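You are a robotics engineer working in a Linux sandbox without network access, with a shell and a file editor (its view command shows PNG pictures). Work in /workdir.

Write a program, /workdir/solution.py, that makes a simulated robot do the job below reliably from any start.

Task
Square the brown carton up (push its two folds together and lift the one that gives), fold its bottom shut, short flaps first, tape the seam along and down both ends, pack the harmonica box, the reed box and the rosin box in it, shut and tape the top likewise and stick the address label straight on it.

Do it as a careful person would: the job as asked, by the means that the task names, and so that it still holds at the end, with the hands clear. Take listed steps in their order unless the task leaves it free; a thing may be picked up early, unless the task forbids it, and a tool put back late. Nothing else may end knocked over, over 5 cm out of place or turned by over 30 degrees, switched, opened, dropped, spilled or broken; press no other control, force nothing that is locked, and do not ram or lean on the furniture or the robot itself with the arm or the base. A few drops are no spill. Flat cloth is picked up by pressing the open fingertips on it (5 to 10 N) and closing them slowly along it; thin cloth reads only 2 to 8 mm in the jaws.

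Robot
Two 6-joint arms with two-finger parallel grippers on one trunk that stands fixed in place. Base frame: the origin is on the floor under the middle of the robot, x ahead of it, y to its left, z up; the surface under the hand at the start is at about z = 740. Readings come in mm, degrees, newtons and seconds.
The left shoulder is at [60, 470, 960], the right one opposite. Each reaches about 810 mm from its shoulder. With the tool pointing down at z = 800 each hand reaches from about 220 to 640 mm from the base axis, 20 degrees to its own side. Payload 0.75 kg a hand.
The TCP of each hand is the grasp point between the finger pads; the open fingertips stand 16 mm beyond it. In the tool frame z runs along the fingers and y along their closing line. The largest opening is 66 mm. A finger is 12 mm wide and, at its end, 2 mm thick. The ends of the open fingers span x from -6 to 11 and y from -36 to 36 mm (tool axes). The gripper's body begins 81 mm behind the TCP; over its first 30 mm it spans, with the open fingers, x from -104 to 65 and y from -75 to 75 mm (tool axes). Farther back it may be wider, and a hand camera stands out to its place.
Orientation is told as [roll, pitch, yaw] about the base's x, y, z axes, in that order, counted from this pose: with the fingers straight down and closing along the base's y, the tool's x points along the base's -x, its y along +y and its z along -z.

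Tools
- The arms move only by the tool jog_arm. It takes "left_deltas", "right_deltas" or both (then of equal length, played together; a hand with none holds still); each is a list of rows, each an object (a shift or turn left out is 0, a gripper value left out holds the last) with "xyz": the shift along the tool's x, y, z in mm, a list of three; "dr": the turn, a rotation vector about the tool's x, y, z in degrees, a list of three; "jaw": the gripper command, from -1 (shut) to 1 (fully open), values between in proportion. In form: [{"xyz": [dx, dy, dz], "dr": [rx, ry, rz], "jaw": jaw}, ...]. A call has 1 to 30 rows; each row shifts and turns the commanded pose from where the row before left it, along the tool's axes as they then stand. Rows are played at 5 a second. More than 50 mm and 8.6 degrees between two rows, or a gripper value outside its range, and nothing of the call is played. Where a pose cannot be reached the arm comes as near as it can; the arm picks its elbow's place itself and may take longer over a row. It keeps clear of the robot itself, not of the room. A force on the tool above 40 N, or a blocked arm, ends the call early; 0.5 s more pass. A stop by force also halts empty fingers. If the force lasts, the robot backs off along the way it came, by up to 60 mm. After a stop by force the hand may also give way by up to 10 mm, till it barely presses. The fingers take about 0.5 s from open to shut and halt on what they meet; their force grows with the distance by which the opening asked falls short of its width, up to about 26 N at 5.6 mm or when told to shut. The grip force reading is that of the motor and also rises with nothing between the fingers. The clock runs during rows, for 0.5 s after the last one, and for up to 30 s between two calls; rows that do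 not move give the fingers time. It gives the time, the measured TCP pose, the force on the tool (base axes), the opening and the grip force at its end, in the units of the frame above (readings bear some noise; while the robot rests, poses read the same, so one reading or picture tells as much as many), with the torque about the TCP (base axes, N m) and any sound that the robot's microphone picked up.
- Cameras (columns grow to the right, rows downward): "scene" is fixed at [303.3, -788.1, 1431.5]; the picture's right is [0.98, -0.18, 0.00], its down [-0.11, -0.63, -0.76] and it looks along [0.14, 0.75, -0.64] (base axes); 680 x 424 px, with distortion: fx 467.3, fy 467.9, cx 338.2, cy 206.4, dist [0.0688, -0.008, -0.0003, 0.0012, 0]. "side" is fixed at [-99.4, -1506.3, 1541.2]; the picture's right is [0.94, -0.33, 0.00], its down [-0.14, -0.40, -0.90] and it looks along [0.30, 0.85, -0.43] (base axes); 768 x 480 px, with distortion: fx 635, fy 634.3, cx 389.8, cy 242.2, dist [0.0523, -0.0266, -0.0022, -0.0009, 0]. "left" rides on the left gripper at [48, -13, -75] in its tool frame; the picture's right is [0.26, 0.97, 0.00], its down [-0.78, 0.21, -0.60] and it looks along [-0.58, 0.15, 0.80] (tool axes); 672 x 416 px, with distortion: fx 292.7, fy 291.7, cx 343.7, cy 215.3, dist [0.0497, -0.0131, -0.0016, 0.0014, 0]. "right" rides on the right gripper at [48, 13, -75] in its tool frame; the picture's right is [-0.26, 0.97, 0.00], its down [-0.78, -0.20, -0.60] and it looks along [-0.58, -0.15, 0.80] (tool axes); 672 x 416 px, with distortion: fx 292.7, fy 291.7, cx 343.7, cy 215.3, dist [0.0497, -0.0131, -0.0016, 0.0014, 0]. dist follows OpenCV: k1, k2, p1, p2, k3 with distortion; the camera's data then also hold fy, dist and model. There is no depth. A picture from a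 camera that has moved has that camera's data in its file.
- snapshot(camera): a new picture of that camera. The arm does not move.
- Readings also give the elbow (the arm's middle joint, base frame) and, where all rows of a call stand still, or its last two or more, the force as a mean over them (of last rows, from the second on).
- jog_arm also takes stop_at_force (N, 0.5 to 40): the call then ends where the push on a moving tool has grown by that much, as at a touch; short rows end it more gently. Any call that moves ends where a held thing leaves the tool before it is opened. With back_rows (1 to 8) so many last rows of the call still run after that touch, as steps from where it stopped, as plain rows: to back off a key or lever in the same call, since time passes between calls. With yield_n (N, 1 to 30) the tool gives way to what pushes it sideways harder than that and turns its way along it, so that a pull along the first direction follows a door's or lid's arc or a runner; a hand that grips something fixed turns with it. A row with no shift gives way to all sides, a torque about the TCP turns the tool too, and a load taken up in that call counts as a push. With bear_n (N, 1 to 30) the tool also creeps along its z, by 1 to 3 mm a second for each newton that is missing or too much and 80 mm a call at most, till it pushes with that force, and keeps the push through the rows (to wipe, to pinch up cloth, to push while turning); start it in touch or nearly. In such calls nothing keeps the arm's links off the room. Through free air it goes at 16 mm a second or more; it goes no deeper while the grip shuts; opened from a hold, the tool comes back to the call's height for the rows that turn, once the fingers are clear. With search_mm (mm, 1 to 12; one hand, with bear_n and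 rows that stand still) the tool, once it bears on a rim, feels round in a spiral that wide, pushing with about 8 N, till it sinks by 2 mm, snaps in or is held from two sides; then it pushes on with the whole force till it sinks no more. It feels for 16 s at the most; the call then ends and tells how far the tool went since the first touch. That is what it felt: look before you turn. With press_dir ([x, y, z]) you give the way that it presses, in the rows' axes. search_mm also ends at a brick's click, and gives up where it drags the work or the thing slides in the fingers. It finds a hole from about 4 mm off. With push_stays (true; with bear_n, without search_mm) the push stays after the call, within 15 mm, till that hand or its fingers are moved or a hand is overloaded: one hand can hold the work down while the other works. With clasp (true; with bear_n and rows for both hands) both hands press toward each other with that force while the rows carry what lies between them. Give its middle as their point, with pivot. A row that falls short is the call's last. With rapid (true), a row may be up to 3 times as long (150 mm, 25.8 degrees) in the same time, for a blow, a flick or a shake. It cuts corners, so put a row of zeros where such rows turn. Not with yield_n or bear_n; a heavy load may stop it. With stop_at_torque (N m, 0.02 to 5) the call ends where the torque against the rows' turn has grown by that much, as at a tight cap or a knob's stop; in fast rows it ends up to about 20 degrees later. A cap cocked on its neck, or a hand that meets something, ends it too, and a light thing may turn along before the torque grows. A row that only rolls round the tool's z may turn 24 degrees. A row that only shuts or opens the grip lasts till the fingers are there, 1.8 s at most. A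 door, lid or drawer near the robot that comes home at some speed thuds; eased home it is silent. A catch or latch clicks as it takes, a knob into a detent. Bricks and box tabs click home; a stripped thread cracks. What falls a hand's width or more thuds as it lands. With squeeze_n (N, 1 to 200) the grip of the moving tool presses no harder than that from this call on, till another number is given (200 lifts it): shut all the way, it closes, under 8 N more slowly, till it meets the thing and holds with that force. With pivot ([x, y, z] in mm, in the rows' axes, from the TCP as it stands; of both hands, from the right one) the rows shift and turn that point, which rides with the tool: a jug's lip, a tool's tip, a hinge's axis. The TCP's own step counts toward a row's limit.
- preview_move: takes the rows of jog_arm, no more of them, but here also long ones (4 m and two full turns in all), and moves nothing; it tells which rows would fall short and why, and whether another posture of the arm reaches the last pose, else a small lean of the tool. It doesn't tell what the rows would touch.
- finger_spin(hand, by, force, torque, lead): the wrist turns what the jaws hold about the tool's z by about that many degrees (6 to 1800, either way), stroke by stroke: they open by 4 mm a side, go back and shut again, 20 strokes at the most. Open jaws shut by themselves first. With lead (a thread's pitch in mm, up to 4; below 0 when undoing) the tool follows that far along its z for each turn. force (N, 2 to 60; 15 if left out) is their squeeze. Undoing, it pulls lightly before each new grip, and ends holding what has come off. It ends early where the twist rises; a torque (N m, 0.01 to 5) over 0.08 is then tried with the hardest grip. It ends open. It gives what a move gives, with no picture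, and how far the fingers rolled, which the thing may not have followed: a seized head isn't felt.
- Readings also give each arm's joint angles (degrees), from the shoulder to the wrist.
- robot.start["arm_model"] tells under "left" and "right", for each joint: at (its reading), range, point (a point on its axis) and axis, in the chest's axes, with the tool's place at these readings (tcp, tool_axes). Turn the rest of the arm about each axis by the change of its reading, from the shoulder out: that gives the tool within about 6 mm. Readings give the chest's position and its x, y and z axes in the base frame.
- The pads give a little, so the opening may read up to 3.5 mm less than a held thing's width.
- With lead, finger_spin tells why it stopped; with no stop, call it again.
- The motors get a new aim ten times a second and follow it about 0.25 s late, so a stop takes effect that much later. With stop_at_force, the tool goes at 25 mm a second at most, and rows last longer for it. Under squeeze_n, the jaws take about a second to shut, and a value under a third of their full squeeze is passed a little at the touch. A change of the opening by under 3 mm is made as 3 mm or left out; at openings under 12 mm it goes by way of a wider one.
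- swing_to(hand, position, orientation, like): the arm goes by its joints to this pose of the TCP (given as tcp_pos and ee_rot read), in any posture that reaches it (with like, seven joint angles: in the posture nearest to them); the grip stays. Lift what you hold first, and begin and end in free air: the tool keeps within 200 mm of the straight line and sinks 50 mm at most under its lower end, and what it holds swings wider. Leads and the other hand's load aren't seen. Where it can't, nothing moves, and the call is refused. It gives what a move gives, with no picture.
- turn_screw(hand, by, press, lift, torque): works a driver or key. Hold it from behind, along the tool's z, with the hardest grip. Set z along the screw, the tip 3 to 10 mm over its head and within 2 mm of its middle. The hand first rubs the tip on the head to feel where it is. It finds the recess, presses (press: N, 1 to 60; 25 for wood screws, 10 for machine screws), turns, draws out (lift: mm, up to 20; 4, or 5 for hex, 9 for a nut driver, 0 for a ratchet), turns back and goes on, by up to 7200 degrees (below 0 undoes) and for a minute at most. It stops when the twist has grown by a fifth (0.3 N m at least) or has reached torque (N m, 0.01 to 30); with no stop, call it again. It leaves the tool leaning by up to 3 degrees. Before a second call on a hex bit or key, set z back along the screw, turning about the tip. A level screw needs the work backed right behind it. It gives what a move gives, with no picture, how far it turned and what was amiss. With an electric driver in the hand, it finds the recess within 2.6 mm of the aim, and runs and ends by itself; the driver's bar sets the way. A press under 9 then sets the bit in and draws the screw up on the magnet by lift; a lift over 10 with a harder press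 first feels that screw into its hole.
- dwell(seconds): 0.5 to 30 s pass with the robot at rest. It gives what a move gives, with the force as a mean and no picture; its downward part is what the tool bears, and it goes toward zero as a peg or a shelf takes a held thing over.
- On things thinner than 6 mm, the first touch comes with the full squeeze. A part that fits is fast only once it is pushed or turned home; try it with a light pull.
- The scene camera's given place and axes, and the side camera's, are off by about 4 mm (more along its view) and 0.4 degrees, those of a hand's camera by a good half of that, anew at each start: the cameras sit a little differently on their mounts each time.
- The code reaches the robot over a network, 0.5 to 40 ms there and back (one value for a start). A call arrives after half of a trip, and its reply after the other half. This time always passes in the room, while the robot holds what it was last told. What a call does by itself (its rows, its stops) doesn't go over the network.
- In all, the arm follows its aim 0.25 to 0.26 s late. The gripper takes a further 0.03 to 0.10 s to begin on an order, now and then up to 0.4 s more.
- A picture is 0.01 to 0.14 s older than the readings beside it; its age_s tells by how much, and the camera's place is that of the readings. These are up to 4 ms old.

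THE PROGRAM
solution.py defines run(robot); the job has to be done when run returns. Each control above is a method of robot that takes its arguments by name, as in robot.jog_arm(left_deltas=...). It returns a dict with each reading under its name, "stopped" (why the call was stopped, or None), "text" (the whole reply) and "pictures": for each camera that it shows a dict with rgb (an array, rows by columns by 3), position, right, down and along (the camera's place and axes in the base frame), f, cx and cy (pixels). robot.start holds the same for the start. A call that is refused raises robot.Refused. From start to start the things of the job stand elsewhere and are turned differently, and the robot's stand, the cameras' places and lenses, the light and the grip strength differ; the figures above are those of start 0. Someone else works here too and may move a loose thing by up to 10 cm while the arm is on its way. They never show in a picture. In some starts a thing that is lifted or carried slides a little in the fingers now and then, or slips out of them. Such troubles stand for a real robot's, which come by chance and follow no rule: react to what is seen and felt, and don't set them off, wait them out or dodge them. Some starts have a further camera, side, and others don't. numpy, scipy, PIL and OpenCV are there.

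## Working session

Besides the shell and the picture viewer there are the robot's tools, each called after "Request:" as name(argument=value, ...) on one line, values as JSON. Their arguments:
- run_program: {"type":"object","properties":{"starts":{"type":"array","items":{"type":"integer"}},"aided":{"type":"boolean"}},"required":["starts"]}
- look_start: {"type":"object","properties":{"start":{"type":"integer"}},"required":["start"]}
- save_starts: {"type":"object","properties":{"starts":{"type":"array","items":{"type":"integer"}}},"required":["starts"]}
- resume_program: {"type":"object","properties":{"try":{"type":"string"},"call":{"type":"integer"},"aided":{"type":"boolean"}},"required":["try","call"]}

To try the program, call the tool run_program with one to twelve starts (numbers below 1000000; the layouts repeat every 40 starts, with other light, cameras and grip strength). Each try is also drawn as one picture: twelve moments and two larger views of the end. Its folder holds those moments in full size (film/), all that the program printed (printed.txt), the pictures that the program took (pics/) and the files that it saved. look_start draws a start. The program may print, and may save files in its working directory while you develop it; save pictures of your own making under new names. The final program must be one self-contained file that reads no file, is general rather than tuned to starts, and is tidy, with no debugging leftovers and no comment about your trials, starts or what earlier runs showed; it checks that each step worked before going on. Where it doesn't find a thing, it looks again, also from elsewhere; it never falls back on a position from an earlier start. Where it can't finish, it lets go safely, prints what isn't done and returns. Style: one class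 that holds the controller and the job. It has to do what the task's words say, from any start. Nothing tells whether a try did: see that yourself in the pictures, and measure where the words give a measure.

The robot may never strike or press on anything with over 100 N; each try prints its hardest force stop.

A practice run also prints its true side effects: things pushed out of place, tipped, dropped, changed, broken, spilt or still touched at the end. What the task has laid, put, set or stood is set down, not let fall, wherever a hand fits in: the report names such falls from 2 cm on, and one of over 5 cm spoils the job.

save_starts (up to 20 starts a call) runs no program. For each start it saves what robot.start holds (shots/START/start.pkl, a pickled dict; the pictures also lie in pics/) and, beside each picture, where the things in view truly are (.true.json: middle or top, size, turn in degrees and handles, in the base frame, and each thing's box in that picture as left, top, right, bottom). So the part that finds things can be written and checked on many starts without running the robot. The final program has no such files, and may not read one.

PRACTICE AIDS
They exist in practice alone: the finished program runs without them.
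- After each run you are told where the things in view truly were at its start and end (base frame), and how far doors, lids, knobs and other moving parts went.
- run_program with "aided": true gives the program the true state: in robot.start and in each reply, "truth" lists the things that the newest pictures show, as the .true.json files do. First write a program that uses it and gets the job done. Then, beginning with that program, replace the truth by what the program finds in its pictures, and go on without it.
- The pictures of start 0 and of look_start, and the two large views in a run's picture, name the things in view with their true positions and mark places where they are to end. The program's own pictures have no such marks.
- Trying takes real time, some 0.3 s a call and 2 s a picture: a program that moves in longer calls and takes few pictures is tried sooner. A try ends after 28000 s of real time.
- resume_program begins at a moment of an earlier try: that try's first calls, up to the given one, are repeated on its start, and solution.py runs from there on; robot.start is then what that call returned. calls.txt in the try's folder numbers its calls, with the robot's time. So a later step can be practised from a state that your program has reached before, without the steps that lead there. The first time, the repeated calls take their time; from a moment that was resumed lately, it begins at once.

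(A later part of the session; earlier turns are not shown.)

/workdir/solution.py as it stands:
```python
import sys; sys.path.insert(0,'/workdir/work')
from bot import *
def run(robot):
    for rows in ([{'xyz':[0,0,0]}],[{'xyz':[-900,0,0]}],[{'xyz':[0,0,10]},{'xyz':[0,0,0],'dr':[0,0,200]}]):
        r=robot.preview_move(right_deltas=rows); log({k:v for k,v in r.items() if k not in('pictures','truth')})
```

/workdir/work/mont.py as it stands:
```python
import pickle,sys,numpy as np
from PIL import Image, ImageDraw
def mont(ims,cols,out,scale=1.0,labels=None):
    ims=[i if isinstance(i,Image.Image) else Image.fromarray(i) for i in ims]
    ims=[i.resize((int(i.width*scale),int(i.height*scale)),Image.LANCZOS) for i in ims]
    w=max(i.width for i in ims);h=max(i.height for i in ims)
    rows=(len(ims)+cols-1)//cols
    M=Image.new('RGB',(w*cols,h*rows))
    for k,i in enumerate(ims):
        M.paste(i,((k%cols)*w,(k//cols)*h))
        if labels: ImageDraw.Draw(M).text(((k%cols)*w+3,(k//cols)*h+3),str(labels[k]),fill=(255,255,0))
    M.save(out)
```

```bash
cd /workdir; ls work; cat work/base.py; cat work/bot.py
```

```text
__pycache__
base.py
bot.py
c1.png
cal1.py
cal2.py
cal3.py
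edge.py
film.py
geo.pkl
gunx.py
lg
m1.png
m2.png
maps.py
mont.py
rect.py
sag.py
tr.py
trk.py
import math, time, pickle
import numpy as np, cv2
from scipy.spatial.transform import Rotation as Rot
from scipy.optimize import least_squares
TABLE=740.0
A=lambda *v: np.array(v,float)
def unit(v): v=np.asarray(v,float); return v/np.linalg.norm(v)
def rx(a):
    c,s=math.cos(math.radians(a)),math.sin(math.radians(a)); return np.array([[1,0,0],[0,c,-s],[0,s,c]])
def ry(a):
    c,s=math.cos(math.radians(a)),math.sin(math.radians(a)); return np.array([[c,0,s],[0,1,0],[-s,0,c]])
def rz(a):
    c,s=math.cos(math.radians(a)),math.sin(math.radians(a)); return np.array([[c,-s,0],[s,c,0],[0,0,1]])
def rv(v): return cv2.Rodrigues(np.radians(np.asarray(v,float)))[0]
def vr(R): return np.degrees(Rot.from_matrix(R).as_rotvec())
DOWN=np.diag([-1.,1,-1])
def rpy2R(r): return rz(r[2])@ry(r[1])@rx(r[0])@DOWN
def R2rpy(R): return Rot.from_matrix(R@DOWN.T).as_euler('xyz',degrees=True)
def frame(z,y=None,x=None):
    z=unit(z)
    if y is not None:
        y=unit(np.asarray(y,float)-z*(z@y)); return np.column_stack([np.cross(y,z),y,z])
    x=unit(np.asarray(x,float)-z*(z@x)); return np.column_stack([x,np.cross(z,x),z])
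SG={'left':-1,'right':1}
SH={'left':A(60,470,960),'right':A(60,-470,960)}
L1,L2,L3,OFF=305.9,300.,199.8,11.31
F2T=np.array([[0,0,1.],[0,1,0],[-1,0,0]])
LIM=np.array([[-175,175],[-104,70],[2,178],[-175,175],[-105,126],[-175,175.]])
def q6(q): return np.array([q[0],q[1],q[3],q[4],q[5],q[6]],float)
def fk(h,q,full=False):
    s=SG[h]; R0=rz(s*q[0]); e=SH[h]+R0@ry(q[1]+OFF)@A(0,0,L1)
    R1=R0@ry(q[1]+q[2]-90); w=e+R1[:,0]*L2
    R2=R1@rx(s*q[3])@ry(q[4]); R3=R2@rx(s*q[5]); p=w+R3[:,0]*L3
    if full: return p,R3@F2T,e,w,[A(0,0,s),R0[:,1],R0[:,1],s*R1[:,0],R2[:,1],s*R2[:,0]],[SH[h],SH[h],e,w,w,w]
    return p,R3@F2T
def ik(h,p,R,near=None):
    s=SG[h]; w=p-R[:,2]*L3-SH[h]; d=np.linalg.norm(w)
    if d>L1+L2-1 or d<120: return []
    az=math.degrees(math.atan2(w[1],w[0])); r=math.hypot(w[0],w[1])
    a=math.degrees(math.atan2(r,w[2]))-math.degrees(math.acos((L1*L1+d*d-L2*L2)/(2*L1*d)))
    er,ez=L1*math.sin(math.radians(a)),L1*math.cos(math.radians(a))
    f=math.degrees(math.atan2(ez-w[2],r-er)); q2=a-OFF; q3=f+90-q2
    M=(rz(az)@ry(f)).T@R@F2T.T
    b=math.degrees(math.acos(np.clip(M[0,0],-1,1)))
    r1=math.degrees(math.atan2(M[1,0],-M[2,0])); r2=math.degrees(math.atan2(M[0,1],M[0,2]))
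    wrap=lambda x:(x+180)%360-180
    out=[A(s*az,q2,q3,s*r1,b,s*r2),A(s*az,q2,q3,s*wrap(r1+180),-b,s*wrap(r2+180))]
    out=[q for q in out if np.all(q>=LIM[:,0]) and np.all(q<=LIM[:,1])]
    if near is not None: out.sort(key=lambda q:np.abs(q-near).max())
    return out
class Cam:
    def __init__(s,d):
        s.rgb=d.get('rgb'); s.p=A(*d['position']); R=np.column_stack([d['right'],d['down'],d['along']]); u,_,v=np.linalg.svd(R); s.R=u@v
        s.K=np.array([[d['f'],0,d['cx']],[0,d.get('fy',d['f']),d['cy']],[0,0,1.]]); s.D=np.array(d.get('dist',[0]*5),float)
    def proj(s,P,p=None,R=None):
        c=(np.atleast_2d(P)-(s.p if p is None else p))@(s.R if R is None else R); z=np.maximum(c[:,2],1e-3); x,y=c[:,0]/z,c[:,1]/z
        r2=np.minimum(x*x+y*y,3.0); k1,k2,p1,p2,k3=s.D; g=1+k1*r2+k2*r2*r2
        return np.column_stack([s.K[0,0]*(x*g+2*p1*x*y+p2*(r2+2*x*x))+s.K[0,2],s.K[1,1]*(y*g+p1*(r2+2*y*y)+2*p2*x*y)+s.K[1,2]])
    def rays(s,uv):
        n=cv2.undistortPointsIter(np.asarray(uv,float).reshape(-1,1,2),s.K,s.D,None,None,(3,20,1e-6)).reshape(-1,2)
        return np.column_stack([n,np.ones(len(n))])@s.R.T
    def plane(s,uv,z):
        d=s.rays(uv); return s.p+d*((z-s.p[2])/d[:,2])[:,None]
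class Bot:
    def __init__(s,robot):
        s.r=robot; s.last=dict(robot.start); s.cmd={}; s.log=[]
        for h in SG: s.cmd[h]=s.read(h)
    def read(s,h): return A(*s.last[h+'_tcp_pos']),rpy2R(s.last[h+'_ee_rot'])
    def q(s,h): return q6(s.last[h+'_joint angles'])
    def take(s,r):
        s.last.update({k:v for k,v in r.items() if k!='pictures'}); return r
    def swing(s,h,p,R,like=None):
        k={} if like is None else {'like':[float(v) for v in np.insert(like,2,0)]}
        r=s.take(s.r.swing_to(hand=h,position=[float(v) for v in p],orientation=[float(v) for v in R2rpy(R)],**k)); s.cmd[h]=(A(*p),R); return r
    def path(s,ways,step=25,ang=6,jaw=None,hold=0,**kw):
        """ways: hand -> list of (p,R), equal lengths"""
        rows={h:[] for h in ways}; poses={h:[] for h in ways}; cur={h:s.cmd[h] for h in ways}
        for k in range(len(next(iter(ways.values())))):
            n=1
            for h in ways:
                p,R=ways[h][k]; n=max(n,math.ceil(np.linalg.norm(p-cur[h][0])/step-1e-6),math.ceil(np.linalg.norm(vr(cur[h][1].T@R))/ang-1e-6))
            for h in ways:
                p,R=ways[h][k]; p0,R0=cur[h]; w=vr(R0.T@R); a,Ra=p0,R0
                for i in range(1,n+1):
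                    b=p0+(p-p0)*i/n; Rb=R0@rv(w*i/n)
                    row={'xyz':[float(v) for v in Ra.T@(b-a)],'dr':[float(v) for v in w/n]}
                    if jaw and h in jaw: row['jaw']=jaw[h]
                    rows[h].append(row); poses[h].append((b,Rb)); a,Ra=b,Rb
                cur[h]=(A(*p),R)
        for h in ways:
            rows[h]+=[{'xyz':[0,0,0]}]*hold; poses[h]+=[poses[h][-1]]*hold
        N=len(rows[h])
        for i in range(0,N,30):
            r=s.take(s.r.jog_arm(**{h+'_deltas':rows[h][i:i+30] for h in ways},**kw))
            if r['stopped']:
                import re
                m=re.search(r'row (\d+)',r['stopped']); k=i+int(m.group(1))-1 if m else i
                for h in ways:
                    P=[s.cmd[h]]+poses[h][i:k+1]; x=s.read(h)[0]; best=None
                    for (a,Ra),(b,Rb) in zip(P,P[1:]):
                        t=np.clip((x-a)@(b-a)/max((b-a)@(b-a),1e-9),0,1); c=a+t*(b-a); d=np.linalg.norm(c-x)
                        if best is None or d<best[0]: best=(d,c,Ra@rv(t*vr(Ra.T@Rb)))
                    s.cmd[h]=best[1:]
                print('   STOP',r['stopped'][:150]); return r
            for h in ways: s.cmd[h]=poses[h][min(i+30,N)-1]
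        return r
    def go(s,h,p,R=None,**kw): return s.path({h:[(A(*p),s.cmd[h][1] if R is None else R)]},**kw)
    def jaw(s,h,v,n=3,**kw): return s.take(s.r.jog_arm(**{h+'_deltas':[{'jaw':v}]*n},**kw))
    def snap(s,c):
        r=s.r.snapshot(camera=c); s.truth={t['name']:t for t in r.get('truth',[])}; return r['pictures'][c]
    def say(s,tag=''):
        print(tag,'t=%.0f'%s.last['clock'],*['%s p%s r%s F%s g%.1f'%(h[0],s.last[h+'_tcp_pos'],s.last[h+'_ee_rot'],s.last[h+'_force'],s.last[h+'_finger_gap']) for h in SG])
from base import *
import re,sys
np.set_printoptions(suppress=True,linewidth=200,precision=1)
FRIC=A(.22,.52,.42,.13,.13,.33)
CAL={1:{'right':A(-.3,0,.2,.86,-.69,-2.65),'left':A(.53,.28,-.65,-.79,.15,.86)}}
LOG=None
def log(*a):
    global LOG
    if LOG is None: LOG=open('log.txt','w')
    print(*a,file=LOG,flush=True)
class Unreach(Exception): pass
def wsag(h,q):
    p,R,e,w,ax,pt=fk(h,q,True); m=np.cross(R[:,2]*.42-R[:,0]*.12,[0,0,-1])
    return A(0,0,0,ax[3]@m,ax[4]@m,ax[5]@m)
class Bot:
    def __init__(s,robot,off,state=None):
        s.r=robot; s.last={k:v for k,v in robot.start.items() if k!='pictures'}; s.off=off; s.n=0; s.truth={}; s.film=[]
        s.cmd={h:s.read(h) for h in SG}; s.bias={h:A(0,.9,.5,0,0,0) for h in SG}; s.play={h:np.zeros(6) for h in SG}
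        s.goal={h:s.pose(h) for h in SG}; s.qg={h:s.q(h)+off[h] for h in SG}; s.mem={}
        if state:
            st=pickle.load(open(state,'rb')); s.__dict__.update(st)
    def save(s,name):
        pickle.dump({k:getattr(s,k) for k in ('cmd','bias','play','goal','qg','n','last','mem')},open(f'{name}.pkl','wb')); log('SAVED',name,'call',s.n)
    def read(s,h): return A(*s.last[h+'_tcp_pos']),rpy2R(s.last[h+'_ee_rot'])
    def q(s,h): return q6(s.last[h+'_joint angles'])
    def pose(s,h):
        q=s.q(h); p0,R0=fk(h,q); p1,R1=fk(h,q+s.off[h]); p,R=s.read(h); return p+p1-p0,R1@R0.T@R
    def call(s,name,**k):
        s.n+=1; r=getattr(s.r,name)(**k); s.last.update({k:v for k,v in r.items() if k not in('pictures','truth')}); return r
    def aim(s,h,q,play): return q-s.off[h]-s.bias[h]-wsag(h,q)+FRIC*play
    def learn(s,h,a=.6):
        e=s.q(h)+s.off[h]-s.qg[h]; s.bias[h]=s.bias[h]+a*e
    def solve(s,h,p,R,near):
        qs=ik(h,p,R,near)
        if not qs: raise Unreach(f'{h} {p} {R[:,2]}')
        return qs[0]
    def swing(s,h,p,R,near=None,learn=True):
        p=A(*p); q=s.solve(h,p,R,s.qg[h] if near is None else near); play=np.clip((q-s.qg[h])/1.,-1,1); qc=s.aim(h,q,play); pc,Rc=fk(h,qc)
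        r=s.call('swing_to',hand=h,position=[float(v) for v in pc],orientation=[float(v) for v in R2rpy(Rc)],like=[float(v) for v in np.insert(qc,2,0)])
        s.cmd[h]=(pc,Rc); s.goal[h]=(p,R); s.qg[h]=q; s.play[h]=play
        if r['stopped']: log('  SWING STOP',r['stopped'])
        elif learn: s.learn(h)
        return r
    def path(s,ways,step=25,ang=5,jaw=None,hold=0,learn=False,**kw):
        plan={h:[] for h in ways}; cur={h:s.goal[h] for h in ways}
        for k in range(len(next(iter(ways.values())))):
            n=1
            for h in ways:
                p,R=ways[h][k]; n=max(n,math.ceil(np.linalg.norm(p-cur[h][0])/step-1e-6),math.ceil(np.linalg.norm(vr(cur[h][1].T@R))/ang-1e-6))
            for h in ways:
                p,R=ways[h][k]; p0,R0=cur[h]; w=vr(R0.T@R)
                plan[h]+=[(p0+(p-p0)*i/n,R0@rv(w*i/n)) for i in range(1,n+1)]; cur[h]=(A(*p),R)
        st={h:[] for h in ways}
        for h in ways:
            q,play=s.qg[h],s.play[h]
            for p,R in plan[h]+[plan[h][-1]]*hold:
                q1=s.solve(h,p,R,q)
                if np.abs(q1-q).max()>60: raise Unreach(f'jump {h} {q} {q1}')
                play=np.clip(play+(q1-q)/.25,-1,1); q=q1; st[h].append(((p,R),q,play,fk(h,s.aim(h,q,play))))
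        N=len(st[h])
        for i in range(0,N,30):
            rows={}
            for h in ways:
                a,Ra=s.cmd[h]; rows[h+'_deltas']=[]
                for _,_,_,(b,Rb) in st[h][i:i+30]:
                    row={'xyz':[round(float(v),3) for v in Ra.T@(b-a)],'dr':[round(float(v),4) for v in vr(Ra.T@Rb)]}
                    if jaw and h in jaw: row['jaw']=jaw[h]
                    rows[h+'_deltas'].append(row); a,Ra=b,Rb
            lag={h:s.cmd[h][0]-s.read(h)[0] for h in ways}
            r=s.call('jog_arm',**rows,**kw)
            if r['stopped']:
                m=re.search(r'row (\d+)',r['stopped']); k=i+int(m.group(1))-1 if m else min(i+30,N)-1
                for h in ways:
                    P=[s.cmd[h]]+[x[3] for x in st[h][i:k+1]]; x=s.read(h)[0]+lag[h]; best=None
                    for (a,Ra),(b,Rb) in zip(P,P[1:]):
                        t=np.clip((x-a)@(b-a)/max((b-a)@(b-a),1e-9),0,1); c=a+t*(b-a); d=np.linalg.norm(c-x)
                        if best is None or d<best[0]: best=(d,c,Ra@rv(t*vr(Ra.T@Rb)))
                    s.cmd[h]=s.read(h) if 'now the measured' in r['stopped'] else best[1:]; s.goal[h]=s.pose(h); s.qg[h]=s.q(h)+s.off[h]; s.play[h]=st[h][k][2]
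                log('   STOP',r['stopped'][:200]); return r
            for h in ways: s.goal[h],s.qg[h],s.play[h],s.cmd[h]=st[h][min(i+30,N)-1]
        if learn:
            for h in ways: s.learn(h)
        return r
    def go(s,h,p,R=None,**kw): return s.path({h:[(A(*p),s.goal[h][1] if R is None else R)]},**kw)
    def by(s,h,d,**kw): return s.go(h,s.goal[h][0]+A(*d),**kw)
    def jaw(s,h,v,n=3,**kw): return s.call('jog_arm',**{h+'_deltas':[{'jaw':v}]*n},**kw)
    def snap(s,c):
        r=s.call('snapshot',camera=c); s.truth.update({t['name'].replace('brown carton ',''):t for t in r.get('truth',[])}); s.film.append(r['pictures'][c]['rgb']); return r['pictures'][c]
    def say(s,tag='',hs=SG):
        with open('trk.pkl','ab') as f: pickle.dump({h:(s.q(h),s.cmd[h],s.last[h+'_force'],s.last[h+'_moment']) for h in SG},f)
        log(tag,'#%d t=%.0f'%(s.n,s.last['clock']),*['%s p%s e%s F%s g%.1f'%(h[0].upper(),s.pose(h)[0],s.pose(h)[0]-s.goal[h][0],s.last[h+'_force'],s.last[h+'_finger_gap']) for h in hs])
    def look(s,tag='',cams=('scene',),hs=SG):
        s.truth={}
        for c in cams: s.snap(c)
        s.say(tag,hs); T=s.truth; c=T.get('brown carton',{})
        log('     carton',c.get('centre'),c.get('yaw'),c.get('tilt'),' '.join('%s=%d'%(''.join(w[0] for w in k.split()),t['now']) for k,t in sorted(T.items()) if 'now' in t))
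def tool(az,tilt,roll=0):
    """points down, leaned by tilt toward azimuth az; roll 0: camera side trailing (under / toward the shoulder)"""
    return rz(az)@ry(-tilt)@DOWN@rz(roll)

CAMP={'left':A(47.5,-12.5,-74.8),'right':A(47.5,12.5,-74.8)}
CAMR={'left':np.array([[0.2554,-0.7761,-0.5766],[0.9668,0.205,0.1523],[0,-0.5963,0.8027]]),'right':np.array([[-0.2558,-0.7758,-0.5768],[0.9667,-0.2053,-0.1525],[0,-0.5966,0.8025]])}
MOUNT={1:{'left':(A(-1.2,1.9,-.4),A(0,-.38,0)),'right':(A(3.8,1.8,-3.6),A(0,.35,0))}}
def truecam(b,h,st=1):
    c=Cam(b.snap(h)); p,R=b.pose(h); dp,dr=MOUNT[st][h]; c.p=p+R@(CAMP[h]+dp); c.R=R@rv(dr)@CAMR[h]; return c
def view(b,h,eye,tgt,up=15,rolls=range(0,360,15),pref=None):
    C=[]
    for r in rolls:
        Rc=frame(A(*tgt)-A(*eye),x=A(1,.01,.02))@rz(r)@rx(-up); R=Rc@CAMR[h].T; u,_,v=np.linalg.svd(R); R=u@v; p=A(*eye)-R@CAMP[h]
        for q in ik(h,p,R):
            m=min((q-LIM[:,0]).min(),(LIM[:,1]-q).min()); c=abs(q[3])*.5+abs(q[5])*.2+(0 if pref is None else -200*Rc[:,1]@A(*pref))
            if m>8 and p[2]>790: C.append((c,p,R,q))
    for c,p,R,q in sorted(C,key=lambda c:c[0])[:8]:
        try: b.swing(h,p,R,q); return truecam(b,h)
        except b.r.Refused as e: log('refused',q)
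    raise Unreach(f'view {eye}')

def tip(p,R,half=2):
    low=min((R@A(x,y,16))[2] for x in (-5,9) for y in (-half,half)); c=R@A(2,0,16); return A(*p)-A(c[0],c[1],low)

def qmove(s,h,p,R,near=None,learn=True,q=None,step=35,ang=7,dq=7):
    q0=s.qg[h]; q1=s.solve(h,A(*p),R,q0 if near is None else near) if q is None else q
    way=[q0,q1]
    if q0[4]*q1[4]<0:
        f=q0[4]/(q0[4]-q1[4]); m=q0+(q1-q0)*f; way=[q0]
        for e in (q0,q1):
            g=min(1,12/abs(e[4])); w=m+(e-m)*g; w[3]=m[3]; way.append(w)
        way.append(q1)
    Q=[]
    for a,c in zip(way,way[1:]):
        P=[fk(h,a+(c-a)*t) for t in np.linspace(0,1,21)]
        n=max(1,math.ceil(max(20*max(np.linalg.norm(u[0]-v[0]) for u,v in zip(P,P[1:]))/step,20*max(np.linalg.norm(vr(u[1].T@v[1])) for u,v in zip(P,P[1:]))/ang,np.abs(c-a).max()/dq)))
        Q+=[a+(c-a)*i/n for i in range(1,n+1)]
    play=s.play[h]; qq=q0; rows=[]; a,Ra=s.cmd[h]
    for x in Q:
        play=np.clip(play+(x-qq)/.25,-1,1); qq=x; c,Rc=fk(h,s.aim(h,x,play))
        rows.append({'xyz':[round(float(v),3) for v in Ra.T@(c-a)],'dr':[round(float(v),4) for v in vr(Ra.T@Rc)]}); a,Ra=c,Rc
    for i in range(0,len(rows),30):
        r=s.call('jog_arm',**{h+'_deltas':rows[i:i+30]})
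        if r['stopped']: log('  QMOVE STOP',r['stopped']); raise Unreach('stop')
    s.cmd[h]=(a,Ra); s.goal[h]=fk(h,q1); s.qg[h]=q1; s.play[h]=play
    e=s.q(h)+s.off[h]-q1
    if np.abs(e).max()>4: log('  QMOVE off',q1,e); s.qg[h]=s.solve(h,*s.goal[h],s.q(h))
    elif learn: s.learn(h)
    return r
Bot.qmove=qmove
```

```bash
cd /workdir; cat runs/014_start1/solution.py; ls runs; cat work/gunx.py; cat work/film.py; cat work/lg
```

```text
import sys; sys.path.insert(0,'/workdir/work')
from bot import *
def run(robot):
    b=Bot(robot,CAL[1],'/workdir/runs/013_start1/s2.pkl'); C=('scene','side')
    X=394; g=25; R=tool(90,45,90)
    def V(a,pre):
        t=math.radians(a); c=A(X,-284-173*math.cos(t),744+173*math.sin(t)); u=math.radians(max(a,45)); s=g*.707/math.sin(u)
        L=c+s*A(0,math.cos(u),-math.sin(u)); mid=L+g/2*A(0,.707,.707)
        return mid-R[:,2]*16+pre*A(0,math.cos(t/2),-math.sin(t/2))*A(1,1,.6),R
    b.by('right',(0,-10,60)); 
    RL=tool(-85,35,90); RL=b.goal['left'][1]
    b.jaw('right',-1+2*g/66)
    p,_=V(14,0); b.swing('right',p+A(0,-30,50),R); b.go('right',p+A(0,-30,14)); b.go('right',p+A(0,0,6),step=8)
    b.go('left',(387,-20,770)); b.go('left',(387,-24,752.3),step=6); b.go('left',(385,-37,752.3),step=6)
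    b.look('in',C)
    for a0,a1 in [(14,45),(45,80)]:
        b.path({'right':[V(a,np.interp(a,[14,60,80],[6,8,8])) for a in np.linspace(a0,a1,8)[1:]]},step=10); b.look('a%d'%a1,C)
    b.save('s3')
    b.by('left',(0,40,10),step=10); b.look('leftoff',C)
    b.by('left',(0,130,130)); 
    for a0,a1 in [(80,100),(100,120),(120,135),(135,100),(100,90),(90,80)]:
        b.path({'right':[V(a,np.interp(a,[80,100],[8,5])) for a in np.linspace(a0,a1,5)[1:]]},step=10); b.look('a%d'%a1,C)
    b.by('right',(0,-30,40),step=10); b.look('free',C)
    b.call('dwell',seconds=20); b.look('dwell',C)
    b.save('s4')
003_start1
004_start1
005_start1
006_start1
007_start1
008_start1
009_start1
010_start1
011_start1
012_start1
013_start1
014_start1
015_start1
016_start1
017_start1
018_start1
019_start1
020_start1
021_start1
022_start1
023_start0
023_start14
023_start2
023_start32
024_start1
024_start14
025_start1
from bot import *
ROLLER=A(141.5,-49.5,0)
def gunpose(roller,az,th):
    """az: direction of X_t (opposite to travel)"""
    Rg=rz(az)@ry(th)@rx(90); return A(*roller)-Rg@ROLLER,Rg
def toolfor(b,roller,az,th):
    c,Rg=gunpose(roller,az,th); ct,Rt=b.mem['gun']; R=Rg@Rt.T; return c-R@ct,R
def gun(b,tag,cams=('side','scene')):
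    b.truth={}
    for c in cams: b.snap(c)
    b.say(tag,['right']); t=b.truth.get('blue tape gun',{}); p,R=b.pose('right')
    if t: log('    ',t['centre'],t['yaw'],t['tilt'],'in tool: c',R.T@(A(*t['centre'])-p),'h',R.T@(A(*t['handles'][0])-p), 'M',b.last['right_moment'],'gf',b.last['right_grasp_force'])
    c=b.truth.get('brown carton',{}); log('     carton',c.get('centre'),c.get('yaw'),c.get('tilt'),' '.join('%s=%d'%(''.join(w[0] for w in k.split()),t['now']) for k,t in sorted(b.truth.items()) if 'now' in t and t['now']))
    for k,t in b.truth.items():
        if 'tape' in k and 'gun' not in k: log('     ',t)
import sys,glob,os;sys.path.insert(0,'/workdir/work')
from mont import *
# film.py cam cols scale [crop x0,y0,x1,y1|-] [first:last:step] [run]
run=sys.argv[6] if len(sys.argv)>6 else sorted(glob.glob('/workdir/runs/*'))[-1]
cams=sys.argv[1].split(',')
F=[f for f in sorted(glob.glob(run+'/pics/*.png'),key=lambda f:int(os.path.basename(f).split('_')[0])) if os.path.basename(f)[:-4].split('_')[1] in cams and not os.path.basename(f).startswith('000')]
if len(sys.argv)>5 and sys.argv[5]!='-': F=F[slice(*[int(v) if v else None for v in sys.argv[5].split(':')])]
I=[Image.open(f).convert('RGB') for f in F]
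if len(sys.argv)>4 and sys.argv[4]!='-': I=[i.crop([int(v) for v in sys.argv[4].split(',')]) for i in I]
mont(I,int(sys.argv[2]),'/workdir/work/c1.png',float(sys.argv[3]),[os.path.basename(f)[:-4] for f in F])
#!/bin/bash
cat $(ls -d /workdir/runs/* | tail -1)/log.txt
```

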